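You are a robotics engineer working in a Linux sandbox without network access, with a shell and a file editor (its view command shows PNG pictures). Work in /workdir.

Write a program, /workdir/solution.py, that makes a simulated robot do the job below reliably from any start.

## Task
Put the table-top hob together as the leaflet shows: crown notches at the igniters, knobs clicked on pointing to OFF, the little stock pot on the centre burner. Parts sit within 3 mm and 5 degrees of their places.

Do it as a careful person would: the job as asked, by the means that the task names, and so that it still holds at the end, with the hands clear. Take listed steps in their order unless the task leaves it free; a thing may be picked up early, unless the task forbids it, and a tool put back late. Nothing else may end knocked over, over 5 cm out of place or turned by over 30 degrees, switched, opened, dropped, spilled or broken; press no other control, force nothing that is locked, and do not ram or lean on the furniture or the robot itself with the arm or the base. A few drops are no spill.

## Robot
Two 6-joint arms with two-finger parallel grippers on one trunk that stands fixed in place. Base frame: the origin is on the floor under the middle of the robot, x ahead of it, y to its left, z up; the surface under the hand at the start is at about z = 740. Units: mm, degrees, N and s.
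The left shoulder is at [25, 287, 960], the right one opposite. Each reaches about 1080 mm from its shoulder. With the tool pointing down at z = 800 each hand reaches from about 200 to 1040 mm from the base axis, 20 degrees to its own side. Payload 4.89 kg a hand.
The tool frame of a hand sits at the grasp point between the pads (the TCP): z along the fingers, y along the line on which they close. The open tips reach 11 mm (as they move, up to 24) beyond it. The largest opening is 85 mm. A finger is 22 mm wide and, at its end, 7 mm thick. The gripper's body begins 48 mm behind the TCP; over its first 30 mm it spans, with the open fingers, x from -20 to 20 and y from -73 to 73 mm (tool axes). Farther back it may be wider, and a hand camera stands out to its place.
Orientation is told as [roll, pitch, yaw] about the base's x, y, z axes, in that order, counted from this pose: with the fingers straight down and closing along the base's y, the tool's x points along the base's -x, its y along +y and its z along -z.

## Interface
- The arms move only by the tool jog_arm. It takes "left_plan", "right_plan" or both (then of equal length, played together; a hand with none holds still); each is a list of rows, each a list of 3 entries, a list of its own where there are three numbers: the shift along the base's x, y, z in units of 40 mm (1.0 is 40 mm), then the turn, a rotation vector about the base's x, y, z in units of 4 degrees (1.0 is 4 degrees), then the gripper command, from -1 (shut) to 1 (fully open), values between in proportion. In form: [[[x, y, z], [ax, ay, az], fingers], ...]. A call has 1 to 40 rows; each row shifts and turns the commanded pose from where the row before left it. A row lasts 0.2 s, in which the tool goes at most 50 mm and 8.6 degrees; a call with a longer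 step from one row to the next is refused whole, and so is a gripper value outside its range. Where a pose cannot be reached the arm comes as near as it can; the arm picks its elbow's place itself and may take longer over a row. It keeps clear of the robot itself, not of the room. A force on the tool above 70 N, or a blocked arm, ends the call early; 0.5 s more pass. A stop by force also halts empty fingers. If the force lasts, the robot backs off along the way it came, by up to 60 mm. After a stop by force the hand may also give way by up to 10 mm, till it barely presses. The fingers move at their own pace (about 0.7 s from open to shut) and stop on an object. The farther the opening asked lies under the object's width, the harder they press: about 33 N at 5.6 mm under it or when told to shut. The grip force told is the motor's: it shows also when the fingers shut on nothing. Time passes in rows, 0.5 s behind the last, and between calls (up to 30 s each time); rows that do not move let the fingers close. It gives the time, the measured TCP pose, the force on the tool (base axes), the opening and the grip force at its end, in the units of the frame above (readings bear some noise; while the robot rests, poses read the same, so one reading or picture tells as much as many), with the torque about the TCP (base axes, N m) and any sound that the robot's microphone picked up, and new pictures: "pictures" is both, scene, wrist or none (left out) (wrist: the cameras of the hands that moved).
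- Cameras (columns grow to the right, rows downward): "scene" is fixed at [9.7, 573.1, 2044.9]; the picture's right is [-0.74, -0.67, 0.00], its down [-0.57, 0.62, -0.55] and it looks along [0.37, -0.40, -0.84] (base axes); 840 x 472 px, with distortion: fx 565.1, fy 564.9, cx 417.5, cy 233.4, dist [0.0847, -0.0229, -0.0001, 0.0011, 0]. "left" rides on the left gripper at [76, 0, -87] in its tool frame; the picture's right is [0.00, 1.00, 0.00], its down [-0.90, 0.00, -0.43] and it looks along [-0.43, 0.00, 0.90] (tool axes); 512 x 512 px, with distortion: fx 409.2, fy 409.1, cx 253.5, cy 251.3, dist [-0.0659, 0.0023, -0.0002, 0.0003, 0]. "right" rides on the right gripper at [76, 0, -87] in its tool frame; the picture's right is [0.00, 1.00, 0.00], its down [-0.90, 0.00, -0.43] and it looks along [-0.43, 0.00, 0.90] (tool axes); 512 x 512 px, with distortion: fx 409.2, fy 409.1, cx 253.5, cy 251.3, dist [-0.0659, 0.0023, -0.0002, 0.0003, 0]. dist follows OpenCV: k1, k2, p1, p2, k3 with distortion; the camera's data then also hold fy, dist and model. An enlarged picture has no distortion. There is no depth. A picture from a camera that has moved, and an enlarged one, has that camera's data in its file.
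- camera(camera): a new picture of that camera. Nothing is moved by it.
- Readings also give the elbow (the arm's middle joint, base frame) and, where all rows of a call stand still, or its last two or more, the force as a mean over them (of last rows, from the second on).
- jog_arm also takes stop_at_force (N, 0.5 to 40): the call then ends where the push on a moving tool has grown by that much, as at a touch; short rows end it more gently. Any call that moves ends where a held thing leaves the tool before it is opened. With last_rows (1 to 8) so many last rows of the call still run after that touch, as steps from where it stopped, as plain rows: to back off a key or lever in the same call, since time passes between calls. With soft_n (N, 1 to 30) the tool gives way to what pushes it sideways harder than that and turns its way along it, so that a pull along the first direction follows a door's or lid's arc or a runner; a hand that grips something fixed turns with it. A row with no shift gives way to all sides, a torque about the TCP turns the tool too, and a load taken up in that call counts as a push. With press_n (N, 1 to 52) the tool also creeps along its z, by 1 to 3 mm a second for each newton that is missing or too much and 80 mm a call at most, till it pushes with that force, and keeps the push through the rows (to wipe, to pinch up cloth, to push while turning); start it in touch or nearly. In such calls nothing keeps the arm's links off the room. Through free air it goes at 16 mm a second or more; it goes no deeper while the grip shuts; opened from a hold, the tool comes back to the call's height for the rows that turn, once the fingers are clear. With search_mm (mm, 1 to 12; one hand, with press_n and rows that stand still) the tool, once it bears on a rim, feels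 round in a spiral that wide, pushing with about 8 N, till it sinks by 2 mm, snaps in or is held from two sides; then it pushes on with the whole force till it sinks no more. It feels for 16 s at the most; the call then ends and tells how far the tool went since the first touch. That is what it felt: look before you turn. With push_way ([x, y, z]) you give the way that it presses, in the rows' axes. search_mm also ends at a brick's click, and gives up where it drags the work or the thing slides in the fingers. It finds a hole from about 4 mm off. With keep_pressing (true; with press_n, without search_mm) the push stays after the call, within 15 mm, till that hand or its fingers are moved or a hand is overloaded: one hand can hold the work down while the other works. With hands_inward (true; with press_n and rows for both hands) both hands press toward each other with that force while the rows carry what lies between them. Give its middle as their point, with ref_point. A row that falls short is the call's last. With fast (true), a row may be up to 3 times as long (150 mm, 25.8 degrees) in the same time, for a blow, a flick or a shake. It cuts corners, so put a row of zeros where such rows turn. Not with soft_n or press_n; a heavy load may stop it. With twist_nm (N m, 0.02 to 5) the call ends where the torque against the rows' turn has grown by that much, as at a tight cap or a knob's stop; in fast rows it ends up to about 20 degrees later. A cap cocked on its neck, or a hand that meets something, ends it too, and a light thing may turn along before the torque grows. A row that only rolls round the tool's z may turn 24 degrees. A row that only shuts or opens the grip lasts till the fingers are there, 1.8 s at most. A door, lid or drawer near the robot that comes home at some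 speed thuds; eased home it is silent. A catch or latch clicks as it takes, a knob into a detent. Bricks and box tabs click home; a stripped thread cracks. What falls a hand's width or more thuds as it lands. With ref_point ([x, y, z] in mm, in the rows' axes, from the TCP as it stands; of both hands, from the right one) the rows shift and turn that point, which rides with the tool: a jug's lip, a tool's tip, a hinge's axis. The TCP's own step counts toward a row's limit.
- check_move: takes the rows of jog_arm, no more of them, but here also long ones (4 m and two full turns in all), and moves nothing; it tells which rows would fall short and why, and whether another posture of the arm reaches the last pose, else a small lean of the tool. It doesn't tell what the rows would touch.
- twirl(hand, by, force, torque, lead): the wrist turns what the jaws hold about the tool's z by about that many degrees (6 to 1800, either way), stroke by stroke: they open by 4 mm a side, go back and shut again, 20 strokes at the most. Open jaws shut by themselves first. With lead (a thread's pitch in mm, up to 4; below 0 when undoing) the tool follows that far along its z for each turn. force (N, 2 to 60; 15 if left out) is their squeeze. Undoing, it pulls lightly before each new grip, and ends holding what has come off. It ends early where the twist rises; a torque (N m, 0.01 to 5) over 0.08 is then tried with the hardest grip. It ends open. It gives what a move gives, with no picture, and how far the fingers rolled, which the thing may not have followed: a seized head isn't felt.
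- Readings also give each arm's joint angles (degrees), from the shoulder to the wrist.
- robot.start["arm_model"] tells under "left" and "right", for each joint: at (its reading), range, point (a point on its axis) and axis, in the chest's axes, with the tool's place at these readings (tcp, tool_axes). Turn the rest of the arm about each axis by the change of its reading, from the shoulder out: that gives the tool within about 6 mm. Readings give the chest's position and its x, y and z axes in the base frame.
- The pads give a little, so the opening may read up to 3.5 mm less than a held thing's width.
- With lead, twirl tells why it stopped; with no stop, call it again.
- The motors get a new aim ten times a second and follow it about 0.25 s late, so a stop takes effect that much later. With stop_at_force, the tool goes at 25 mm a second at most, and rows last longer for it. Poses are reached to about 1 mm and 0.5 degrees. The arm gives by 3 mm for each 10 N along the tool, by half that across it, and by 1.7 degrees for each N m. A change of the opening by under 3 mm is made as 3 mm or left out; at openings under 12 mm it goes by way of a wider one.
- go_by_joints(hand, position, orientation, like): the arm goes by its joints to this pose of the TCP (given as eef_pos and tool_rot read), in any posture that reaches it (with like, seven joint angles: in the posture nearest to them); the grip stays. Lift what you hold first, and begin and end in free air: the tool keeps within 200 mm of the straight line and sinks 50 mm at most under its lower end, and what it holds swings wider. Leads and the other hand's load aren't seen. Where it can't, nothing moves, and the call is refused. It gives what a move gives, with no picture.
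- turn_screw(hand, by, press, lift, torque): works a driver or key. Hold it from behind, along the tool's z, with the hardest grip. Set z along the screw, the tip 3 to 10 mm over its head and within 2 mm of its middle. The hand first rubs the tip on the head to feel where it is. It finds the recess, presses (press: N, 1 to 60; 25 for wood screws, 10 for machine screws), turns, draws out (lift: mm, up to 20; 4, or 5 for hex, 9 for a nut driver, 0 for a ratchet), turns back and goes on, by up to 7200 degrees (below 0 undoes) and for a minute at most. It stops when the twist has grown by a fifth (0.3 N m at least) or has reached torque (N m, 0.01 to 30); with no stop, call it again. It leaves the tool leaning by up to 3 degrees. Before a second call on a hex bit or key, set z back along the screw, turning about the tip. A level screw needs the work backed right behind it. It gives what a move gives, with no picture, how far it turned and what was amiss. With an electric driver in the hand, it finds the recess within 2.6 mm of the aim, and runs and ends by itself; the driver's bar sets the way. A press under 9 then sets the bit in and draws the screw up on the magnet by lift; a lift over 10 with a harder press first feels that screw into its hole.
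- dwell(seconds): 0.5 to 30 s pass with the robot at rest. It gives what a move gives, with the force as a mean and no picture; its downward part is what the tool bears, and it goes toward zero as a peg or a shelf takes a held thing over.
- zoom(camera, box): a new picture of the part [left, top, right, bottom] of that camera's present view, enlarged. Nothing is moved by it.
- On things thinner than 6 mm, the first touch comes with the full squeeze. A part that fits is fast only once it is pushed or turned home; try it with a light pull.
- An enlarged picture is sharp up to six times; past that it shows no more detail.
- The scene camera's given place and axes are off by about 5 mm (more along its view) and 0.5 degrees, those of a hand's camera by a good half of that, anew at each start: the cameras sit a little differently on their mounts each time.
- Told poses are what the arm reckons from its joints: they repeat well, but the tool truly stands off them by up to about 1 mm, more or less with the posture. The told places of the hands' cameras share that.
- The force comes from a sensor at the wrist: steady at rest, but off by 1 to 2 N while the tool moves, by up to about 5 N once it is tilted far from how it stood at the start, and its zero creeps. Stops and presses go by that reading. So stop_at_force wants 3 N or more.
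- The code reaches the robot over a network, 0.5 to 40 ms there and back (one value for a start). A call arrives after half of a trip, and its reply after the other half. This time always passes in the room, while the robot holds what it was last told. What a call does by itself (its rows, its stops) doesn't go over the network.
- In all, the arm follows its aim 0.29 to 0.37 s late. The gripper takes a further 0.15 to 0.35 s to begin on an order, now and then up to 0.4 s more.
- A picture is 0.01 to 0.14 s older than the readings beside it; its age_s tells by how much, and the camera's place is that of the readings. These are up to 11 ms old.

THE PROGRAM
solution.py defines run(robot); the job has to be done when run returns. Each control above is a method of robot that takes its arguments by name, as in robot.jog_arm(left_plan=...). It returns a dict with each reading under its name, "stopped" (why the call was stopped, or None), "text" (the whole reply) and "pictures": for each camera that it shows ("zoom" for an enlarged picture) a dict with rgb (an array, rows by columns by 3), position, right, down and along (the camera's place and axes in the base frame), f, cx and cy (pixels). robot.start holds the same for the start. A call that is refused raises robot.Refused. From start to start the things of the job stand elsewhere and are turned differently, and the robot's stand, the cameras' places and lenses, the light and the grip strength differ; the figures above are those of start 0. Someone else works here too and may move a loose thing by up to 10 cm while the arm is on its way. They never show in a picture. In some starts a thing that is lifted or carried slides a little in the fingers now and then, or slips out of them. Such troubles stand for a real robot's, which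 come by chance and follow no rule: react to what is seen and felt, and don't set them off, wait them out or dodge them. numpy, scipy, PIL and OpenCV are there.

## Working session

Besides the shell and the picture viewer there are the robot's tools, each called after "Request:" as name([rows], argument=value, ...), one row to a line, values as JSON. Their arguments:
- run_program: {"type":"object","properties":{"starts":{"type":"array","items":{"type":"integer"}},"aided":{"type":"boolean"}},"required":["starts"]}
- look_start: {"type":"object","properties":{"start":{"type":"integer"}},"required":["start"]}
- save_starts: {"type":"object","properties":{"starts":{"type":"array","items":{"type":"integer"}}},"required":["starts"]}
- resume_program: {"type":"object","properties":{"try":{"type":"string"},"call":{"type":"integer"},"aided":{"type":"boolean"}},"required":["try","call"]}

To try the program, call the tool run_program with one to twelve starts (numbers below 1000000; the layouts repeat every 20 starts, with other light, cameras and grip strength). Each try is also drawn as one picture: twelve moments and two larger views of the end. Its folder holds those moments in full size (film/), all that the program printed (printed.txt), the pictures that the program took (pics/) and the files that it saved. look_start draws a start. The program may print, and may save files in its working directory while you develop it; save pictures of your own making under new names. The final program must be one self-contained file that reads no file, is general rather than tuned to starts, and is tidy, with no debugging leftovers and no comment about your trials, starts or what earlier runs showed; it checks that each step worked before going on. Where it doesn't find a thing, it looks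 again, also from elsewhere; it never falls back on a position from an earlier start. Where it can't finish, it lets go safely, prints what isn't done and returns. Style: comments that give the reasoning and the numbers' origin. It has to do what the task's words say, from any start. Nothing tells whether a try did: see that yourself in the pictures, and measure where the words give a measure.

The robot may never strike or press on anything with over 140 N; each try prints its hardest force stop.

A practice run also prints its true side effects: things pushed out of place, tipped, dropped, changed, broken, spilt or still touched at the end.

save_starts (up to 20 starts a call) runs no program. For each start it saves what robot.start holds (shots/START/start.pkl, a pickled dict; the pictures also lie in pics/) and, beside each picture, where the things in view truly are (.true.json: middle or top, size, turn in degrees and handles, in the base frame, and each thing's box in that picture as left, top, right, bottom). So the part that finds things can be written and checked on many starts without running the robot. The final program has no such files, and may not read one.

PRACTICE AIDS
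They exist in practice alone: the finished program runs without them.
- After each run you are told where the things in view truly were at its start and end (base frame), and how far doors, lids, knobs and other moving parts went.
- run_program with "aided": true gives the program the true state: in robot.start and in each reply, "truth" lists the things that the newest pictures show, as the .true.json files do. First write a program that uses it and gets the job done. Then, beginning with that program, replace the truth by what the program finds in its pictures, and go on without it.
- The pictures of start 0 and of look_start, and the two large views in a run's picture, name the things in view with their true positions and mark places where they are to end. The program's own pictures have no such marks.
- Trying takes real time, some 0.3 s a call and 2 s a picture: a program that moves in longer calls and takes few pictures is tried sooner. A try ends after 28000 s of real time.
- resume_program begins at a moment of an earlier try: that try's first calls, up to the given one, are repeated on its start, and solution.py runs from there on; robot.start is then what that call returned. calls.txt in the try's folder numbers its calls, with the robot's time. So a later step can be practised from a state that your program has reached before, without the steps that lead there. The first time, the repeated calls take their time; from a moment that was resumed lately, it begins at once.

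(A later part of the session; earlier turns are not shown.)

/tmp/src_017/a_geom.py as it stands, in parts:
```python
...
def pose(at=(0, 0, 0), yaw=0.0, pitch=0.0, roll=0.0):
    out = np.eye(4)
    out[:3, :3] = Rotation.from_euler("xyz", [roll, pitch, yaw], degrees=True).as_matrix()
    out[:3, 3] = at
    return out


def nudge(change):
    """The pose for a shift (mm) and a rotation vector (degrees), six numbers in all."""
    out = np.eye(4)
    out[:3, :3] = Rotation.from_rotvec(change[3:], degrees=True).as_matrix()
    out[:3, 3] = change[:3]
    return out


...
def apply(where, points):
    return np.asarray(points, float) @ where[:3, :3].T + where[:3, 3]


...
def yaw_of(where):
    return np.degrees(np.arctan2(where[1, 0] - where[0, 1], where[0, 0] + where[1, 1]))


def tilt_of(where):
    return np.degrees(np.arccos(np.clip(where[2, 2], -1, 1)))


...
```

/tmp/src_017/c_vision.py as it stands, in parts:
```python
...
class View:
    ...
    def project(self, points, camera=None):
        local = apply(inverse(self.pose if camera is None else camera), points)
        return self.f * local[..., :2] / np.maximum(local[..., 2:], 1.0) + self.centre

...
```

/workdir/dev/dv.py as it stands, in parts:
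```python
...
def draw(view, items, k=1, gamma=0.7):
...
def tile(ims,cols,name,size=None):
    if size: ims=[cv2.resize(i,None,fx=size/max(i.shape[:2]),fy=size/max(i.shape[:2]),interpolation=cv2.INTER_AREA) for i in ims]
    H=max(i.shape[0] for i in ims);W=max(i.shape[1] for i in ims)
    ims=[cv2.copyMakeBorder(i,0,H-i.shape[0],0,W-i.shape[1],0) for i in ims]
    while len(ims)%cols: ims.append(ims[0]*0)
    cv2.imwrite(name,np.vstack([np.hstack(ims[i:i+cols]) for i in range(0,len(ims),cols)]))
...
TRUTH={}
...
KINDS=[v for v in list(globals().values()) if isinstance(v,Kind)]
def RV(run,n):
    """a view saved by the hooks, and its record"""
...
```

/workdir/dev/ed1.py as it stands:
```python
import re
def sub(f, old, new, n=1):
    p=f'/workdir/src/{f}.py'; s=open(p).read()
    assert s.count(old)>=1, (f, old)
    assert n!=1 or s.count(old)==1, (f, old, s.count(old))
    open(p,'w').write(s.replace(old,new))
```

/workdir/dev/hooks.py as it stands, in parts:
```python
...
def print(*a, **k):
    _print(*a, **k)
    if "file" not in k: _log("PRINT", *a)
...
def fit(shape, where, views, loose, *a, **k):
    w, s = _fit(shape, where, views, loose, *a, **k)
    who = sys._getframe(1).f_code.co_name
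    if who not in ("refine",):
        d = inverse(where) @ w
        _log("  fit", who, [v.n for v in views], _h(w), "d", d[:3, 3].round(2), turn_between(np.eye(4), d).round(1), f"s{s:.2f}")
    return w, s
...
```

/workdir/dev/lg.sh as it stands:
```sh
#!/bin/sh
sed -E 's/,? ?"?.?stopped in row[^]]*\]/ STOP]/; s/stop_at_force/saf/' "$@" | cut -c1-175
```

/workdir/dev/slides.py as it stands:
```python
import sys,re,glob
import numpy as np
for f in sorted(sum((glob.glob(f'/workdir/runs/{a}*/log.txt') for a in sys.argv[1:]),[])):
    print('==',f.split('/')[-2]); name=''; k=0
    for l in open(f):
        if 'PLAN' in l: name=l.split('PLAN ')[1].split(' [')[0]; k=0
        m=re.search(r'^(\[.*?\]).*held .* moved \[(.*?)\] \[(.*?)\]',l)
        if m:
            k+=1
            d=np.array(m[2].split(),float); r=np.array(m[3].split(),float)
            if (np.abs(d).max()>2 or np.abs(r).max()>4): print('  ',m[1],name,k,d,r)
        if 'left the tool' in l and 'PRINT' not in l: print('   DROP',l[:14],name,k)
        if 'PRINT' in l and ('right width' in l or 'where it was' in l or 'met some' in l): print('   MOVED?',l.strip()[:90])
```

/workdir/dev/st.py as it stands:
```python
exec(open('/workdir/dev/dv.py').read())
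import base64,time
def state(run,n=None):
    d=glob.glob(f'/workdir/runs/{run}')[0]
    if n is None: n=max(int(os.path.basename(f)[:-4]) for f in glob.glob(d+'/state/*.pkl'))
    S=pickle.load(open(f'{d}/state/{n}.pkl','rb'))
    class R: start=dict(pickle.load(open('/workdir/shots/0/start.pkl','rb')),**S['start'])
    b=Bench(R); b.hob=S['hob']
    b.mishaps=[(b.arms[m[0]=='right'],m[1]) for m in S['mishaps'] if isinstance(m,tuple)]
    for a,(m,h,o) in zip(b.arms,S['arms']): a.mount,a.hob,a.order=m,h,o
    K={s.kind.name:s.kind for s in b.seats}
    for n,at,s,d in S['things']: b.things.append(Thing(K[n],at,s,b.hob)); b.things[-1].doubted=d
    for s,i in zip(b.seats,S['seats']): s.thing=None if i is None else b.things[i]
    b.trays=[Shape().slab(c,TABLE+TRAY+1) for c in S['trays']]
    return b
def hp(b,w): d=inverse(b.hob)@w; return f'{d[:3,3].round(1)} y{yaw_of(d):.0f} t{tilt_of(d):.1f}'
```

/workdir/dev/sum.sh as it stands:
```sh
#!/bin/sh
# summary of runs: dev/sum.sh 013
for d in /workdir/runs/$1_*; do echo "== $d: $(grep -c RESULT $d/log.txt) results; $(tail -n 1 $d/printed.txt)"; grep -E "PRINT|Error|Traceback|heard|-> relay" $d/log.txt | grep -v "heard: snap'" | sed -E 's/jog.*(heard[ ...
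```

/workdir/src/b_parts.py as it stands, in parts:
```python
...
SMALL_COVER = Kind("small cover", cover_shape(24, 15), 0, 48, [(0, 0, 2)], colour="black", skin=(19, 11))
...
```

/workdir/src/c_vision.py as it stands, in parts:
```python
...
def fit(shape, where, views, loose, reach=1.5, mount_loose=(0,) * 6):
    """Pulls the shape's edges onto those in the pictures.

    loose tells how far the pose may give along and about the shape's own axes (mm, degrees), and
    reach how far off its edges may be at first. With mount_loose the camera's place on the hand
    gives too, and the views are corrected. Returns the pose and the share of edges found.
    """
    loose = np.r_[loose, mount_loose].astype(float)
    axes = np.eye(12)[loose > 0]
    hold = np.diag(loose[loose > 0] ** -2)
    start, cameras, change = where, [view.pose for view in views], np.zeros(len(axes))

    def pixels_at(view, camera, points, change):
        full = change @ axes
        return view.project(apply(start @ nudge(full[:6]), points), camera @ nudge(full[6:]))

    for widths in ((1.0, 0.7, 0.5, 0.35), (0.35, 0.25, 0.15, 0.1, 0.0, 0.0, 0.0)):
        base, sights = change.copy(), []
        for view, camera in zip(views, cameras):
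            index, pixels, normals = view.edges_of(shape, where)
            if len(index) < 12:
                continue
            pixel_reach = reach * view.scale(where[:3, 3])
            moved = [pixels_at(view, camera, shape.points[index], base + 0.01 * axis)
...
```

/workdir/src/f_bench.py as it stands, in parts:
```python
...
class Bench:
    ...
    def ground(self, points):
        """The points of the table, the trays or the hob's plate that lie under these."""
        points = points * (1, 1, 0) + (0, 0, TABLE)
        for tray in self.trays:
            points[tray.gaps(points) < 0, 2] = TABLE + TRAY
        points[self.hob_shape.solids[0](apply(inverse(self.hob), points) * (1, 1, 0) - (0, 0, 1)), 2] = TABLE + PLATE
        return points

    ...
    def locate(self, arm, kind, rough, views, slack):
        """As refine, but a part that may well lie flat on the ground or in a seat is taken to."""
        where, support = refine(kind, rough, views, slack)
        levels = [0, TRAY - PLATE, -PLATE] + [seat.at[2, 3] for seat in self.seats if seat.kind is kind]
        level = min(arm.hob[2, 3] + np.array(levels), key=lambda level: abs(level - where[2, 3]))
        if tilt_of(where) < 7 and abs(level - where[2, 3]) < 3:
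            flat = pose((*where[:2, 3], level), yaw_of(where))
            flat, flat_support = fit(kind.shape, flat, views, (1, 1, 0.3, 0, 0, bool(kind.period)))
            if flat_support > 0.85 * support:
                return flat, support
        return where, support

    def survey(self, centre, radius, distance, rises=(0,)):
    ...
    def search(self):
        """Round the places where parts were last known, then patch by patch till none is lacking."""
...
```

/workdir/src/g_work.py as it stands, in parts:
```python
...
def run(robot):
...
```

```bash
cd /workdir; sed -n 130,136p runs/021_start4/log.txt; cat > /tmp/a.py <<'E'
exec(open('/workdir/dev/st.py').read())
b=state('021_start4')
V=[RV('021_start4',n) for n in (126,138)]
t=[t for t in b.things if t.kind is SMALL_COVER][0]
print([x for x in TRUTH[4] if 'small cover' in x[0]], t.at[:3,3])
flat=pose((*t.at[:2,3],b.hob[2,3]-54))
f,s=fit(t.kind.shape,flat,V,(1,1,.3,0,0,0)); print(f[:3,3],s)
tile([draw(v,[(t.kind.shape,w)],2) for w in (t.at,f) for v in V],2,'/tmp/a.png',600)
E
python3 /tmp/a.py
```

```text
[136 139s]   fit locate [124, 136] [  85.66 -508.31  -63.38] y-60.1 t0.2 d [-0.07  0.21 -0.29] [0.  0.  0.3] s0.15
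[137 139s]   refine medium cover [125, 137] [ 107.7  -427.75  -53.23] y0.1 t0.2 -> [ 108.01 -426.47  -54.18] y0.1 t0.2 s0.45
[137 139s]   fit locate [125, 137] [ 107.68 -426.51  -54.17] y0.1 t0.2 d [-0.34 -0.04 -0.23] [0. 0. 0.] s0.58
[138 139s]   refine small cover [126, 138] [ 110.07 -345.24  -53.15] y0.1 t0.2 -> [ 111.09 -346.01  -55.51] y-0.2 t5.1 s0.58
[138 139s]   fit locate [126, 138] [ 111.22 -345.25  -53.76] y-0.1 t0.2 d [0.14 0.76 0.11] [0. 0. 0.] s0.49
[139 139s]   refine centre grate [127, 139] [ 239.79 -175.03  -52.54] y0.1 t0.2 -> [ 237.69 -174.32  -53.17] y0.0 t0.2 s0.79
[139 139s]   fit locate [127, 139] [ 237.75 -174.35  -53.23] y-0.0 t0.2 d [ 0.06 -0.03  0.04] [ 0.   0.  -0.1] s0.79
[('small cover', array([ 748., -176.,  749.]), 101.0)] [ 748.37 -176.34  746.64]
[ 748.51 -175.58  748.41] 0.48691102862358093
```

View /tmp/a.png

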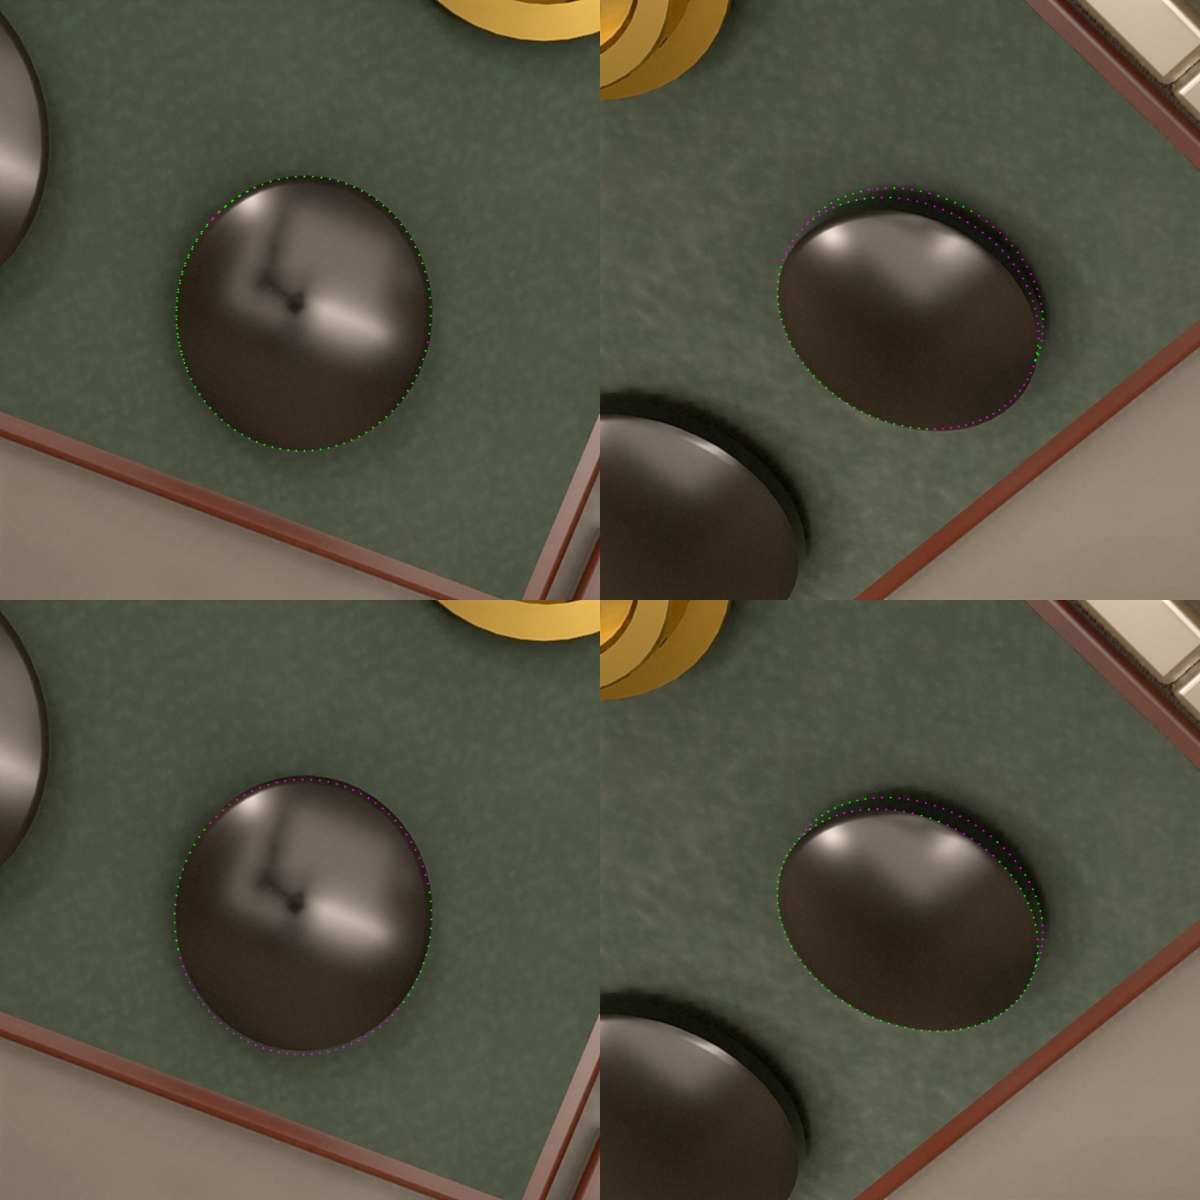

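```bash
cd /workdir; nproc; cat > dev/reloc.py <<'E'
exec(open('/workdir/dev/st.py').read())
import multiprocessing as mp
K={k.name:k for k in KINDS}
def job(run):
    b=state(run); st=int(run.split('start')[1])%20; out=[]
    for l in open(f'/workdir/runs/{run}/log.txt'):
        if 'PLAN' in l: break
        m=re.search(r'refine (.*?) \[(\d+), (\d+)\] \[(.*?)\] y(\S+) t',l)
        if not m: continue
        kind=K[m[1]]; V=[RV(f'/workdir/runs/{run}',int(n)) for n in m.group(2,3)]
        r=b.hob@pose([float(x) for x in m[4].split()],float(m[5])); r=pose(r[:3,3],yaw_of(r))
        arm=b.arms[V[0].r['side']=='right']
        w,s=b.locate(arm,kind,r,V,7 if kind.large else 5)
        d=min((c-w[:3,3] for n,c,y in TRUTH[st] if n==kind.name),key=np.linalg.norm)
        out.append((run,kind.name,m.group(2,3),s,tilt_of(w),d))
    return out
if __name__=='__main__':
    runs=[os.path.basename(d) for p in sys.argv[2:] for d in glob.glob(f'/workdir/runs/{p}_*')]
    R=sum(mp.Pool(8).map(job,runs),[])
    pickle.dump(R,open(sys.argv[1],'wb'))
    for k in K:
        T=[r for r in R if r[1]==k and np.linalg.norm(r[5])<6]; F=[r for r in R if r[1]==k and np.linalg.norm(r[5])>=6]
        if not T: continue
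        s=np.array([r[3] for r in T]); d=np.array([r[5] for r in T])
        print(f'{k:14s} n{len(T):3d} true min {s.min():.2f} med {np.median(s):.2f} tilted {sum(r[4]>0.5 for r in T)} err rms {np.sqrt((d**2).mean(0))} | false n{len(F)} top', np.sort([r[3] for r in F])[::-1][:4])
E
time OMP_NUM_THREADS=1 python3 dev/reloc.py /tmp/r0.pkl 021; grep -n "^== 4" -A22 all_truth.txt | cut -c1-120 | head -24
```

```text
2
69:== 4 [501.4, 250.2, 1024.4] [544.4, -132.1, 1059.7] [ 173.8 -786.2 1884.1] [0.1, 0.0, 960.0]
70-   table-top hob [605, 170, 781] [500, 290, 82] -90.0  740.0
71-   small burner crown [719, -348, 749] [56, 56, 19] 109.0  740.0
72-   small burner cover [748, -176, 755] [48, 48, 12] 11.0  749.0
73-   medium burner crown [660, -163, 758] [63, 63, 19] 140.0  749.0
74-   medium burner cover [745, -257, 755] [58, 58, 12] -90.0  749.0
75-   big burner crown [480, 546, 758] [111, 111, 19] -164.0  749.0
76-   ring burner cover [663, 540, 755] [100, 100, 12] -90.0  749.0
77-   inner burner crown [757, 585, 758] [33, 33, 19] -90.0  749.0
78-   inner burner cover [562, 680, 746] [38, 38, 12] -24.0  740.0
79-   side grate [875, 367, 771] [140, 198, 45] -90.0  749.0
80-   ringed centre grate [875, -5, 771] [178, 198, 45] -90.0  749.0
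81-   side grate [875, 192, 771] [140, 198, 45] -90.0  749.0
82-   knob bezel [573, -141, 753] [44, 44, 8] -90.0  749.0
83-   knob bezel [654, -261, 753] [44, 44, 8] 76.0  749.0
84-   knob bezel [631, -341, 744] [44, 44, 8] 157.0  740.0
85-   little stock pot [915, -240, 803] [222, 158, 127] -89.0  740.0
86-== 5 [583.0, 150.5, 1069.2] [643.6, -408.5, 1097.4] [ 276.8  759.3 1566.3] [-0.1, 0.2, 959.9]
87-   table-top hob [555, 70, 781] [500, 290, 82] -90.0  740.0
88-   small burner crown [610, -357, 758] [56, 56, 19] -20.0  749.0
89-   small burner cover [657, -458, 746] [48, 48, 12] -2.0  740.0
90-   medium burner crown [610, -263, 758] [63, 63, 19] 140.0  749.0
91-   medium burner cover [558, -491, 746] [58, 58, 12] 20.0  740.0multiprocessing.pool.RemoteTraceback: 
"""
Traceback (most recent call last):
  File "/workdir/dev/reloc.py", line 14, in job
    d=min((c-w[:3,3] for n,c,y in TRUTH[st] if n==kind.name),key=np.linalg.norm)
ValueError: min() iterable argument is empty
"""

The above exception was the direct cause of the following exception:

Traceback (most recent call last):
  File "/workdir/dev/reloc.py", line 19, in <module>
    R=sum(mp.Pool(8).map(job,runs),[])
          ~~~~~~~~~~~~~~^^^^^^^^^^
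ValueError: min() iterable argument is empty

real	0m31.689s
user	0m59.838s
sys	0m1.269s
```

```bash
cd /workdir; sed -i 's/,key=np.linalg.norm)/,key=np.linalg.norm,default=np.full(3,99.))/; s/mp.Pool(8)/mp.Pool(2)/' dev/reloc.py; time OMP_NUM_THREADS=1 python3 dev/reloc.py /tmp/r0.pkl 021
python3 - <<'E'
exec(open('/workdir/dev/ed1.py').read())
sub('c_vision','''    reach how far off its edges may be at first. With mount_loose the camera's place on the hand
    gives too, and the views are corrected. Returns the pose and the share of edges found.
    """
    loose = np.r_[loose, mount_loose].astype(float)
    axes = np.eye(12)[loose > 0]
    hold = np.diag(loose[loose > 0] ** -2)
    start, cameras, change = where, [view.pose for view in views], np.zeros(len(axes))

    def pixels_at(view, camera, points, change):
        full = change @ axes
        return view.project(apply(start @ nudge(full[:6]), points), camera @ nudge(full[6:]))
''','''    reach how far off its edges may be at first. With mount_loose the camera's place on the hand
    gives too, and the views are corrected. Returns the pose and the share of edges found.
    """
    loose = np.r_[loose, mount_loose].astype(float)
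    axes = np.eye(12)[loose > 0]
    hold = np.diag(loose[loose > 0] ** -2)
    start, cameras, change = where, [view.pose for view in views], np.zeros(len(axes))

    def pixels_at(view, camera, points, change):
        full = change @ axes
        return view.project(apply(start @ nudge(full[:6]), points), camera @ nudge(full[6:]))
''')
E
```

```text
big crown      n 12 true min 0.58 med 0.72 tilted 0 err rms [0.66 0.88 0.71] | false n0 top []
inner crown    n 13 true min 0.46 med 0.54 tilted 0 err rms [0.95 1.11 0.61] | false n0 top []
medium crown   n 12 true min 0.58 med 0.78 tilted 0 err rms [0.59 0.88 0.56] | false n7 top [0.23 0.22 0.22 0.22]
small crown    n 12 true min 0.66 med 0.82 tilted 0 err rms [0.59 0.8  0.65] | false n13 top [0.26 0.24 0.19 0.18]
ring cover     n 12 true min 0.58 med 0.68 tilted 0 err rms [0.75 1.13 0.61] | false n0 top []
inner cover    n 15 true min 0.45 med 0.67 tilted 0 err rms [0.84 1.53 0.61] | false n8 top [0.3  0.27 0.22 0.17]
medium cover   n 13 true min 0.44 med 0.55 tilted 0 err rms [0.73 0.73 0.85] | false n36 top [0.25 0.23 0.21 0.21]
small cover    n 12 true min 0.54 med 0.73 tilted 1 err rms [0.84 0.75 1.22] | false n41 top [0.3  0.29 0.28 0.28]
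centre grate   n 12 true min 0.72 med 0.78 tilted 0 err rms [0.75 0.9  0.6 ] | false n36 top [0.36 0.36 0.35 0.35]
side grate     n 24 true min 0.69 med 0.77 tilted 1 err rms [0.82 1.28 1.12] | false n36 top [0.44 0.43 0.42 0.42]
bezel          n 36 true min 0.46 med 0.60 tilted 1 err rms [0.67 0.85 0.67] | false n140 top [0.48 0.35 0.33 0.32]
pot            n 12 true min 0.60 med 0.69 tilted 0 err rms [0.65 0.92 0.64] | false n36 top [0.25 0.24 0.24 0.23]
real	3m7.771s
user	6m1.955s
sys	0m3.048s
```

```bash
cd /workdir; python3 - <<'E'
exec(open('/workdir/dev/ed1.py').read())
sub('f_bench','''            flat, flat_support = fit(kind.shape, flat, views, (1, 1, 0.3, 0, 0, bool(kind.period)))
            if flat_support > 0.85 * support:
                return flat, support
        return where, support
''','''            flat = fit(kind.shape, flat, views, (1, 1, 0.3, 0, 0, bool(kind.period)))[0]
            # Each look is judged by itself: two disagree by up to a millimetre, which can pass for a lean.
            singly = np.mean([fit(kind.shape, flat, [view], (1, 1, 0, 0, 0, 0), 1.0)[1] for view in views])
            if singly > 0.9 * support:
                return flat, support
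        points = apply(where, kind.shape.points)
        buried = np.quantile((self.ground(points) - points)[:, 2], 0.9) > 3
        return where, 0.0 if buried else support
''')
E
sh dev/sum.sh 021 | grep -v "no way" | cut -c1-150; python3 dev/slides.py 021 | tail -40
```

```text
== /workdir/runs/021_start10: 18 results; t 1413 cpu 117
[474 856s] PRINT middle grate: it doesn't sink into its seat
[713 1413s] PRINT The hob is put together.
== /workdir/runs/021_start12: 18 results; t 1251 cpu 94
[373 636s] PLAN small cover -> relay right [ -43.71 -536.3   -63.82] y0.1 t0.2 grip [ 0.    0.   23.28] y0.0 t0.0 turn 15 merit 19.5 cpu 3.5
[641 1251s] PRINT The hob is put together.
== /workdir/runs/021_start13: 11 results; t 762 cpu 291
[397 762s] PRINT Not done: left bezel, middle bezel, right bezel, left knob, middle knob, right knob, pot
== /workdir/runs/021_start15: 18 results; t 1223 cpu 94
[218 258s] PRINT big crown: stopped in row 6 (left hand): the held thing left the tool; the commanded pose is now the measured one
[426 739s] PRINT middle grate: stopped in row 7 (right hand): the held thing left the tool; the commanded pose is now the measured one
[638 1223s] PRINT The hob is put together.
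== /workdir/runs/021_start16: 18 results; t 1232 cpu 95
[254 360s] PRINT small crown: it doesn't sink into its seat
[471 818s] PRINT middle bezel: stopped in row 16 (right hand): the held thing left the tool; the commanded pose is now the measured one
[506 891s] PRINT middle bezel: it doesn't sink into its seat
[618 1123s] PRINT right knob: stopped in row 9 (right hand): the held thing left the tool; the commanded pose is now the measured one
[669 1232s] PRINT The hob is put together.
== /workdir/runs/021_start17: 18 results; t 1753 cpu 182
[288 436s] PRINT inner crown: the grip isn't of the right width
[617 1181s] PRINT middle grate: it doesn't sink into its seat
[860 1753s] PRINT The hob is put together.
== /workdir/runs/021_start18: 18 results; t 1140 cpu 88
[541 1026s] PRINT right knob: the grip isn't of the right width
[592 1140s] PRINT The hob is put together.
== /workdir/runs/021_start19: 18 results; t 1158 cpu 86
[264 392s] PLAN inner cover -> relay left [349.35 354.61 -61.48] y0.3 t0.1 grip [-7.77  0.   30.08] y0.0 t20.0 turn 345 merit 14.7 cpu 6.8
[428 780s] PRINT left bezel: the grip isn't of the right width
[597 1158s] PRINT The hob is put together.
== /workdir/runs/021_start4: 7 results; t 570 cpu 187
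[231 296s] PLAN small crown -> relay right [  82.   -517.5   -63.29] y-160.7 t0.2 grip [ 0.    0.   33.47] y150.0 t0.0 turn 0 merit 18.8 cpu 2.3
[337 570s] PRINT Not done: small cover, left grate, middle grate, right grate, left bezel, middle bezel, right bezel, left knob, middle knob, right kn
== /workdir/runs/021_start5: 18 results; t 1143 cpu 90
[421 741s] PRINT right grate: it doesn't sink into its seat
[608 1143s] PRINT The hob is put together.
== /workdir/runs/021_start7: 18 results; t 1246 cpu 95
[335 523s] PRINT medium cover: it isn't where it was
[572 1028s] PRINT right knob: it isn't where it was
[617 1127s] PRINT right knob: stopped in row 5 (right hand): the force on the tool changed by as much as was asked; the commanded pose now lies on the
[670 1246s] PRINT The hob is put together.
== /workdir/runs/021_start9: 18 results; t 1166 cpu 89
[187 192s] PRINT big crown: stopped in row 11 (left hand): the held thing left the tool; the commanded pose is now the measured one
[301 451s] PRINT inner cover: it isn't where it was
[355 559s] PRINT small cover: it isn't where it was
[557 1004s] PRINT middle knob: stopped in row 40 (right hand): the held thing left the tool; the commanded pose is now the measured one
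[632 1166s] PRINT The hob is put together.
   [339 541s] inner cover -> inner cover left 2 [-0.39 -0.07 -3.14] [-0. -0.  0.]
   DROP [424 735s]   j middle grate -> middle grate right 0
   [442 763s] middle grate -> middle grate right 1 [ 0.64 -4.55 -8.03] [-5.2 -0.7  0. ]
   [625 1185s] pot -> pot right 1 [-2.31  1.28 -0.23] [ 0.1  0.2 -1.9]
== 021_start16
   [196 233s] inner crown -> inner crown left 2 [-0.97  0.12 -3.38] [0.2 1.2 0. ]
   DROP [469 814s]   j middle bezel -> middle bezel right 1
   [572 1026s] left knob -> left knob right 2 [-0.52  2.4   0.72] [4.4 0.1 0.8]
   DROP [616 1119s]    right knob -> right knob right 1
== 021_start17
   MOVED? [288 436s] PRINT inner crown: the grip isn't of the right width
   [427 740s] inner crown -> inner crown left 1 [-0.83  0.18  2.27] [-1.5 -0.8 -0. ]
   [847 1716s] pot -> pot right 1 [-2.53  1.17  1.03] [-0.3  0.3 -2. ]
== 021_start18
   [251 374s] small crown -> small crown right 2 [ 0.45 -0.24 -3.26] [ 0.  -0.   0.2]
   [272 423s] ring cover -> ring cover left 2 [-0.26  0.48 -5.42] [ 3.5 -0.   0. ]
   [379 656s] middle grate -> middle grate right 1 [-0.88  6.23 -9.55] [ 5.5 -0.  -0.2]
   MOVED? [541 1026s] PRINT right knob: the grip isn't of the right width
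== 021_start19
   [380 662s] middle grate -> middle grate right 1 [ 0.94  5.15 -9.08] [ 6.6 -2.6 -0.1]
   MOVED? [428 780s] PRINT left bezel: the grip isn't of the right width
   [541 1032s] middle knob -> middle knob right 2 [-0.89 -2.46  1.19] [-4.3  0.  -1.5]
== 021_start4
== 021_start5
   [595 1106s] pot -> pot right 1 [-2.99  0.23  0.31] [-0.   0.3 -2.4]
== 021_start7
   [316 476s] inner cover -> inner cover left 1 [-1.28  0.34  2.4 ] [ 4.7  7.  -0.1]
   [319 487s] inner cover -> inner cover left 2 [ 0.07 -0.87 -3.25] [-3.8 -0.4 -0.2]
   MOVED? [335 523s] PRINT medium cover: it isn't where it was
   [511 901s] right bezel -> right bezel right 2 [ 0.44  0.02 -4.08] [-0.  0.  0.]
   [556 999s] middle knob -> middle knob right 2 [ 0.61  0.1  -3.59] [-0.3 -0.9 -0.4]
   MOVED? [572 1028s] PRINT right knob: it isn't where it was
   [657 1210s] pot -> pot right 1 [-3.53  0.76 -0.06] [ 0.   0.3 -2.7]
== 021_start9
   DROP [185 189s]   j big crown -> big crown left 1
   MOVED? [301 451s] PRINT inner cover: it isn't where it was
   [319 483s] inner cover -> inner cover left 2 [-0.19 -0.04 -2.74] [ 0. -0.  0.]
   MOVED? [355 559s] PRINT small cover: it isn't where it was
   [533 944s] left knob -> left knob right 2 [-0.15 -0.27 -5.27] [-0.2 -1.2 -0.2]
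   DROP [555 1000s]    middle knob -> middle knob right 1
```

```bash
cd /workdir; cat dev/before.sh; sh dev/before.sh 021_start10 "doesn't sink" 1 16 2 | cut -c1-220; echo; sh dev/before.sh 021_start17 "doesn't sink" 1 16 2 | cut -c1-220;  echo; sh dev/before.sh 021_start5 "doesn't sink" 1 16 2 | cut -c1-220
```

```text
#!/bin/sh
# dev/before.sh run pattern nth lines_before lines_after
f=/workdir/runs/$1/log.txt; n=$(grep -n -E "PRINT.*$2" $f | sed -n "${3:-1}p" | cut -d: -f1)
a=$((n-${4:-6})); sed -n "$a,$((n+${5:-0}))p" $f | /workdir/dev/lg.sh
[459 823s]   jog right 6 {'saf': 10} [67.38  0.1  89.74] y90.4 t0.4 F [0.7, -0.6, -7.3] w 60.9 []
[460 823s]   fit <genexpr> [460] [ 0.65 -0.76 39.7 ] y-179.2 t0.4 d [ 0.07  0.34 -0.18] [-0.3 -0.5  0.6] s0.74
[460 823s]   fit <genexpr> [460] [ 0.69 -0.69 39.53] y-179.2 t0.3 d [1.22 0.27 3.01] [-0.3 -2.4  0.6] s0.74
[460 823s]   held [ -0.05  66.69 -50.11] y90.4 t0.5 moved [-0.34  0.07 -0.18] [ 0.5 -0.3  0.6]
[461 823s]   fit sight_seat [461] [ 0.54 -0.21 -0.03] y0.0 t0.0 d [ 0.54 -0.21 -0.03] [-0.  0.  0.] s0.58
[463 828s]   jog right 8 {'saf': 10} [66.49 -0.41 78.24] y89.5 t0.4 F [0.5, 0.0, -7.5] w 60.9 []
[464 829s]   jog right 5 {'saf': 6} [67.2  -0.32 69.14] y89.5 t0.4 F [0.8, -0.3, -6.8] w 60.9 []
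[465 831s]   jog right 5 {'saf': 6} [67.1  -0.32 63.24] y90.0 t0.6 F [0.8, -0.9, -7.2] w 60.9 []
[465 831s]   goal [66.94 -0.26 50.47] y89.6 t0.5 now off [ 0.18 -0.07 12.77] [ 0.1 -0.1  0.4]
[466 833s]   jog right 11 {'saf': 4} [67.01 -0.22 54.44] y89.5 t0.8 F [-0.1, -0.7, -4.1] w 60.9 [ STOP]
[467 835s]   jog right 8 {'saf': 10, 'soft_n': 2} [67.01 -0.12 53.34] y89.6 t0.7 F [-0.1, -0.3, -6.4] w 60.9 [ STOP]
[467 835s]   SUNK middle grate off [0.08 0.13 2.87] [-0.3  0.5 -0. ]
[468 837s]   jog right 9 {'saf': 30} [67.39 -0.41 82.44] y89.6 t0.4 F [0.6, -0.8, -7.8] w 60.9 []
[470 847s]   jog right 19 {'saf': 10} [ 251.72 -244.12   24.93] y-0.1 t0.2 F [0.3, -0.9, -6.9] w 60.9 []
[471 850s]   jog right 13 {'saf': 4} [ 252.05 -245.84   -3.27] y-0.1 t0.4 F [0.1, -0.4, -6.1] w 60.9 []
[472 852s]   jog right 2 {} [ 252.05 -245.84   -3.27] y-0.1 t0.4 F [0.6, 0.0, -0.3] w 67.2 []
[474 856s] PRINT middle grate: it doesn't sink into its seat
[474 856s] SURVEY [ 252. -179.  -31.] (150.0, 420, (0, 15, 30, 45))
[476 861s]   cand centre grate [ 251.98 -179.12  -53.71] y88.1 t0.1 c0.88

[601 1138s]   held [  0.34  66.51 -48.75] y90.2 t0.7 moved [ 0.1  -1.59  0.68] [ 0.7 -0.2  0.1]
[603 1145s]   fit <genexpr> [603] [-0.91  1.56 52.11] y0.1 t0.5 d [-0.16  0.68 -0.09] [0.3 0.3 0.2] s0.70
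[603 1145s]   fit <genexpr> [603] [-0.91  1.56 52.11] y0.1 t0.5 d [-0.16  0.68 -0.09] [0.3 0.3 0.2] s0.70
[603 1145s]   held [ -0.34  66.34 -48.84] y90.4 t0.3 moved [-0.68 -0.17 -0.09] [-0.3  0.3  0.2]
[604 1145s]   fit sight_seat [604] [-0.34  0.35  0.09] y-0.0 t0.2 d [ 0.1  -0.09 -0.15] [-0.  0. -0.] s0.73
[606 1150s]   jog left 9 {'saf': 10} [-66.22   0.42  77.76] y-90.3 t0.5 F [0.0, -0.5, -7.1] w 60.8 []
[607 1152s]   jog left 5 {'saf': 6} [-66.37   0.54  68.46] y-90.3 t0.5 F [0.3, -0.2, -7.2] w 60.8 []
[608 1154s]   jog left 5 {'saf': 6} [-66.84   0.06  61.46] y-90.8 t0.6 F [-0.1, -0.2, -7.1] w 60.8 []
[608 1154s]   goal [-66.29   0.34  49.45] y-90.4 t0.5 now off [-0.48 -0.25 12.02] [-0.2  0.2 -0.4]
[609 1156s]   jog left 11 {'saf': 4} [-65.8   -0.52  53.66] y-90.6 t0.3 F [0.0, 0.2, -5.9] w 60.8 [ STOP]
[610 1157s]   jog left 8 {'saf': 10, 'soft_n': 2} [-66.49   0.28  52.76] y-90.7 t0.4 F [-0.2, 0.1, -5.2] w 60.5 [ STOP]
[610 1157s]   SUNK middle grate off [-0.18 -0.05  3.32] [ 0.2 -0.5 -0.3]
[611 1160s]   jog left 9 {'saf': 30} [-66.03   0.31  81.06] y-90.6 t0.5 F [0.2, 0.0, -7.8] w 60.5 []
[613 1171s]   jog left 19 {'saf': 10} [ 170.06 -173.83   24.09] y-90.6 t0.1 F [0.2, -0.3, -7.1] w 60.8 []
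[614 1174s]   jog left 13 {'saf': 4} [ 169.   -174.46   -3.02] y-90.1 t0.5 F [-0.2, -0.1, -5.5] w 60.8 []
[615 1176s]   jog left 2 {} [ 168.6  -173.75   -3.92] y-90.1 t0.8 F [0.3, -0.4, 0.3] w 67.1 []
[617 1181s] PRINT middle grate: it doesn't sink into its seat
[617 1181s] SURVEY [ 235. -174.  -29.] (150.0, 420, (0, 15, 30, 45))
[620 1192s]   cand centre grate [ 235.45 -174.02  -51.98] y0.0 t0.3 c0.89

[406 705s]   jog left 8 {'saf': 10} [  65.85 -166.43   89.3 ] y-90.5 t1.0 F [-0.2, -0.8, -4.7] w 63.5 []
[407 705s]   fit <genexpr> [407] [   0.77 -165.87   40.81] y-0.2 t0.3 d [-0.    0.03  0.48] [ 0.   0.1 -0.1] s0.83
[407 705s]   fit <genexpr> [407] [   0.75 -165.86   40.85] y-0.2 t0.3 d [-0.01  0.05 -0.49] [ 0.   0.1 -0.1] s0.83
[407 705s]   held [  0.46 -65.77 -47.55] y90.3 t0.7 moved [-0.04  0.    0.48] [-0.1  0.  -0.1]
[408 705s]   fit sight_seat [408] [   1.79 -167.06   -0.52] y0.2 t0.1 d [ 1.33 -0.71 -0.45] [ 0. -0. -0.] s0.68
[410 710s]   jog left 9 {'saf': 10} [  66.96 -166.92   76.1 ] y-90.0 t0.5 F [-0.6, -0.9, -4.7] w 63.5 []
[411 711s]   jog left 5 {'saf': 6} [  67.66 -167.32   66.8 ] y-90.0 t1.0 F [-0.7, -0.7, -4.5] w 63.5 []
[412 713s]   jog left 5 {'saf': 6} [  67.06 -167.02   59.4 ] y-90.0 t1.0 F [-0.8, -0.7, -4.5] w 63.5 []
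[412 713s]   goal [  67.02 -167.06   47.77] y-90.1 t0.8 now off [ 0.04  0.04 11.62] [ 0.1 -0.2  0.1]
[413 715s]   jog left 11 {'saf': 4} [  67.36 -166.72   55.5 ] y-90.4 t0.7 F [-1.2, -1.2, -4.7] w 63.5 [ STOP]
[414 717s]   jog left 11 {'saf': 10, 'soft_n': 2} [  66.96 -166.82   55.1 ] y-90.4 t1.2 F [-1.6, -0.7, -1.9] w 63.5 [ STOP]
[414 717s]   SUNK right grate off [-0.06  0.24  7.32] [-0.2 -0.6 -0.3]
[415 719s]   jog left 9 {'saf': 30} [  67.25 -167.12   83.6 ] y-90.4 t1.2 F [-0.8, -0.7, -5.2] w 63.5 []
[417 731s]   jog left 20 {'saf': 10} [302.23 198.23  22.77] y-90.5 t1.0 F [-1.1, -0.4, -4.4] w 63.5 []
[418 735s]   jog left 13 {'saf': 4} [303.63 198.13  -4.33] y-90.0 t0.5 F [-0.7, -1.0, -4.4] w 63.5 []
[419 736s]   jog left 2 {} [302.63 198.73  -5.43] y-90.0 t0.5 F [-1.0, -0.8, 0.1] w 69.9 []
[421 741s] PRINT right grate: it doesn't sink into its seat
[421 741s] SURVEY [238. 198. -30.] (150.0, 420, (0, 15, 30, 45))
[423 746s]   cand side grate [238.19 198.05 -53.85] y0.1 t0.0 c0.92
```

```bash
cd /workdir; for s in 10 17; do sh dev/before.sh 021_start$s "doesn't sink" 1 32 60 | grep -E "PLAN|held|sight|goal|SUNK|RESULT|STOP|fit take" | cut -c1-200; echo; done; grep -h -E "SUNK .* grate" runs/021*/log.txt | awk '{$1="";$2="";print}' | sort | head -50
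```

```text
[442 779s]   goal [-65.58 167.41  47.75] y89.7 t0.3 now off [-0.4  -0.1  12.18] [ 0.  0. -0.]
[443 782s]   jog right 11 {'saf': 4} [-65.58 167.12  47.74] y89.7 t0.3 F [0.4, -0.9, -5.8] w 63.6 [ STOP]
[443 782s]   SUNK left grate off [-0.   -0.3  -0.02] [ 0.  0. -0.]
[449 797s] RESULT left grate [ 0.03 -0.21 -0.41] y-0.1 t0.1 s0.87 None
[449 797s] PLAN middle grate -> middle grate right [ 252.21 -176.36  -54.13] y90.0 t0.1 grip [-67.8    0.    49.18] y-90.0 t0.0 turn -180 merit 18.2 cpu 0.2
[452 804s]   fit take [452] [ 251.96 -176.71  -52.95] y90.0 t0.1 d [-0.35  0.26  1.18] [ 0.1 -0.1 -0.1] s0.78
[457 814s]   held [  0.28  66.62 -49.92] y89.8 t0.2 moved [ 0.42 -1.55 -0.66] [-0.1 -0.1 -0.4]
[460 823s]   held [ -0.05  66.69 -50.11] y90.4 t0.5 moved [-0.34  0.07 -0.18] [ 0.5 -0.3  0.6]
[461 823s]   fit sight_seat [461] [ 0.54 -0.21 -0.03] y0.0 t0.0 d [ 0.54 -0.21 -0.03] [-0.  0.  0.] s0.58
[465 831s]   goal [66.94 -0.26 50.47] y89.6 t0.5 now off [ 0.18 -0.07 12.77] [ 0.1 -0.1  0.4]
[466 833s]   jog right 11 {'saf': 4} [67.01 -0.22 54.44] y89.5 t0.8 F [-0.1, -0.7, -4.1] w 60.9 [ STOP]
[467 835s]   jog right 8 {'saf': 10, 'soft_n': 2} [67.01 -0.12 53.34] y89.6 t0.7 F [-0.1, -0.3, -6.4] w 60.9 [ STOP]
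[467 835s]   SUNK middle grate off [0.08 0.13 2.87] [-0.3  0.5 -0. ]
[507 925s] PLAN middle grate -> middle grate right [ 252.48 -179.41  -54.24] y90.1 t0.1 grip [67.8  -0.   49.18] y-90.0 t0.0 turn -180 merit 18.2 cpu 0.2
[509 931s]   fit take [509] [ 251.98 -179.36  -53.42] y90.1 t0.1 d [0.05 0.5  0.82] [ 0.2 -0.   0. ] s0.74
[514 941s]   held [  0.1  -67.34 -48.45] y89.9 t0.8 moved [-0.19  0.21  0.7 ] [-0.6 -0.2 -0.2]
[517 951s]   held [ -0.4  -66.78 -48.58] y89.8 t0.8 moved [-0.5   0.56 -0.12] [ 0.1  0.2 -0. ]
[518 951s]   fit sight_seat [518] [-1.48  0.25 -0.53] y0.0 t0.0 d [-1.48  0.25 -0.53] [-0.  0.  0.] s0.66
[522 959s]   goal [-67.62   0.3   48.92] y90.2 t0.8 now off [ 0.24 -0.18 11.61] [-0.  -0.   0.1]
[523 962s]   jog right 11 {'saf': 4} [-67.98  -0.49  49.73] y90.3 t0.2 F [1.3, -0.7, -5.3] w 60.5 [ STOP]
[523 962s]   SUNK middle grate off [-0.36 -0.78  0.81] [-0.  -0.6  0.1]
[529 974s] RESULT middle grate [-1.1  -0.17 -0.43] y-179.9 t0.1 s0.85 None
[529 974s] PLAN right grate -> right grate left [236.96 197.51 -54.41] y0.1 t0.1 grip [66.2  -0.   48.46] y-90.0 t0.0 turn 0 merit 18.4 cpu 0.2
[532 985s]   fit take [532] [236.66 197.96 -53.79] y0.2 t0.4 d [-0.3   0.46  0.62] [ 0.3 -0.2  0.1] s0.85

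[586 1100s]   goal [-64.61 166.95  48.88] y89.8 t0.4 now off [-0.17  0.14 12.33] [-0.1 -0.1  0.1]
[587 1102s]   jog right 11 {'saf': 4} [-64.88 166.9   48.91] y89.9 t0.3 F [-0.1, 0.2, -4.5] w 63.5 [ STOP]
[587 1102s]   SUNK left grate off [-0.27 -0.06  0.03] [-0.1 -0.1  0.1]
[593 1117s] RESULT left grate [-0.26 -0.33  0.3 ] y-0.1 t0.3 s0.79 None
[593 1117s] PLAN middle grate -> middle grate left [ 236.82 -174.49  -53.73] y-0.1 t0.3 grip [-67.8    0.    49.18] y-90.0 t0.0 turn 0 merit 18.6 cpu 0.4
[596 1129s]   fit take [596] [ 237.47 -174.24  -52.94] y-0.3 t0.2 d [0.66 0.25 0.78] [ 0.1  0.2 -0.2] s0.69
[601 1138s]   held [  0.34  66.51 -48.75] y90.2 t0.7 moved [ 0.1  -1.59  0.68] [ 0.7 -0.2  0.1]
[603 1145s]   held [ -0.34  66.34 -48.84] y90.4 t0.3 moved [-0.68 -0.17 -0.09] [-0.3  0.3  0.2]
[604 1145s]   fit sight_seat [604] [-0.34  0.35  0.09] y-0.0 t0.2 d [ 0.1  -0.09 -0.15] [-0.  0. -0.] s0.73
[608 1154s]   goal [-66.29   0.34  49.45] y-90.4 t0.5 now off [-0.48 -0.25 12.02] [-0.2  0.2 -0.4]
[609 1156s]   jog left 11 {'saf': 4} [-65.8   -0.52  53.66] y-90.6 t0.3 F [0.0, 0.2, -5.9] w 60.8 [ STOP]
[610 1157s]   jog left 8 {'saf': 10, 'soft_n': 2} [-66.49   0.28  52.76] y-90.7 t0.4 F [-0.2, 0.1, -5.2] w 60.5 [ STOP]
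[610 1157s]   SUNK middle grate off [-0.18 -0.05  3.32] [ 0.2 -0.5 -0.3]
[650 1249s] PLAN middle grate -> middle grate right [ 234.55 -174.82  -53.68] y0.1 t0.3 grip [67.8  -0.   49.18] y90.0 t0.0 turn 0 merit 18.5 cpu 0.4
[653 1260s]   fit take [653] [ 235.32 -174.51  -52.56] y0.1 t0.3 d [0.78 0.31 1.12] [-0.3  0.1  0. ] s0.72
[658 1269s]   held [ -0.35  67.47 -48.12] y-89.9 t0.8 moved [ 0.05 -0.34  0.64] [ 0.6 -0.1  0. ]
[661 1278s]   held [ -0.69  67.43 -49.01] y-89.8 t0.5 moved [-0.34 -0.04 -0.89] [-0.3  0.1  0.1]
[662 1278s]   fit sight_seat [662] [ 0.94  0.23 -0.02] y-0.0 t0.0 d [ 0.94  0.23 -0.02] [ 0. -0. -0.] s0.73
[666 1286s]   goal [67.99  0.66 49.52] y89.8 t0.5 now off [-0.47  0.34 12.32] [-0.   0.1  0.2]
[667 1288s]   jog right 11 {'saf': 4} [68.02  0.8  50.14] y90.0 t0.1 F [-1.0, -0.6, -4.3] w 60.8 [ STOP]
[667 1288s]   SUNK middle grate off [0.03 0.14 0.62] [-0.1  0.4  0.2]
[673 1300s] RESULT middle grate [ 1.02  0.36 -0.13] y-0.1 t0.3 s0.82 None
[673 1300s] PLAN right grate -> right grate left [236.82 195.37 -53.46] y0.1 t0.3 grip [66.2  -0.   48.46] y-90.0 t0.0 turn 0 merit 18.4 cpu 0.3
[676 1311s]   fit take [676] [237.24 196.84 -52.28] y0.4 t0.8 d [0.43 1.48 1.17] [ 0.2 -0.4  0.3] s0.72

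  SUNK left grate off [ 0.09 -0.11 0.24] [0.2 0. 0.1]
  SUNK left grate off [ 0.15 0.32 -0.02] [-0.3 0.2 -0.2]
  SUNK left grate off [ 0.4 -0.07 0.15] [-0.1 -0.2 0.1]
  SUNK left grate off [-0. -0.3 -0.02] [ 0. 0. -0.]
  SUNK left grate off [-0.01 -0.01 0.42] [ 0.1 -0.2 -0. ]
  SUNK left grate off [-0.27 -0.06 0.03] [-0.1 -0.1 0.1]
  SUNK left grate off [-0.33 -0.22 0.07] [ 0.2 0.1 -0.1]
  SUNK left grate off [-0.46 0.3 -0.12] [ 0.1 0.1 -0.3]
  SUNK left grate off [-0.75 -0.02 -0.15] [ 0.1 -0.2 0.4]
  SUNK left grate off [0.08 0.08 0.62] [-0.1 -0. 0.4]
  SUNK left grate off [0.32 0.21 0.81] [0.1 0.2 0.1]
  SUNK middle grate off [ 0.63 -0.26 0.49] [ 0.1 -0.3 -0.1]
  SUNK middle grate off [ 0.84 -0.04 1.11] [-0. -0.2 -0.3]
  SUNK middle grate off [-0.07 0.34 0.89] [-0.1 -0.4 0.1]
  SUNK middle grate off [-0.09 0.12 -0.2 ] [-0.1 -1.9 -0. ]
  SUNK middle grate off [-0.18 -0.05 3.32] [ 0.2 -0.5 -0.3]
  SUNK middle grate off [-0.21 -0.42 0.36] [-0.1 -0.6 0.2]
  SUNK middle grate off [-0.3 0.15 0.78] [-0.4 -0.6 -0.3]
  SUNK middle grate off [-0.36 -0.78 0.81] [-0. -0.6 0.1]
  SUNK middle grate off [-0.63 -0.31 0.19] [-0.2 -0.7 -0. ]
  SUNK middle grate off [0.03 0.14 0.62] [-0.1 0.4 0.2]
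  SUNK middle grate off [0.03 0.39 0.22] [ 0.1 -0.7 0.2]
  SUNK middle grate off [0.08 0.13 2.87] [-0.3 0.5 -0. ]
  SUNK middle grate off [0.23 0.48 0.39] [ 0.5 -0.7 0. ]
  SUNK right grate off [ 0.14 -0.05 1.02] [-0.1 -0. -0.1]
  SUNK right grate off [ 0.15 -0.27 0.47] [0. 0.1 0. ]
  SUNK right grate off [-0.05 -0.24 0.62] [-0. 0. -0.]
  SUNK right grate off [-0.06 0.24 7.32] [-0.2 -0.6 -0.3]
  SUNK right grate off [-0.18 0.57 0.88] [-0. 0. 0.]
  SUNK right grate off [-0.26 0.48 1.04] [ 0. 0.1 -0.1]
  SUNK right grate off [-0.29 -0.34 0.17] [-0. 0.1 0. ]
  SUNK right grate off [-0.31 1.05 0.95] [ 0.1 -0.2 -0. ]
  SUNK right grate off [0.01 0.03 0.65] [0.1 0. 0. ]
  SUNK right grate off [0.08 0.18 0.03] [-0. 0.3 -0. ]
  SUNK right grate off [0.09 0.06 1.01] [-0. -0.1 0. ]
  SUNK right grate off [0.4 0.05 0.77] [ 0.2 0.2 -0.2]
```

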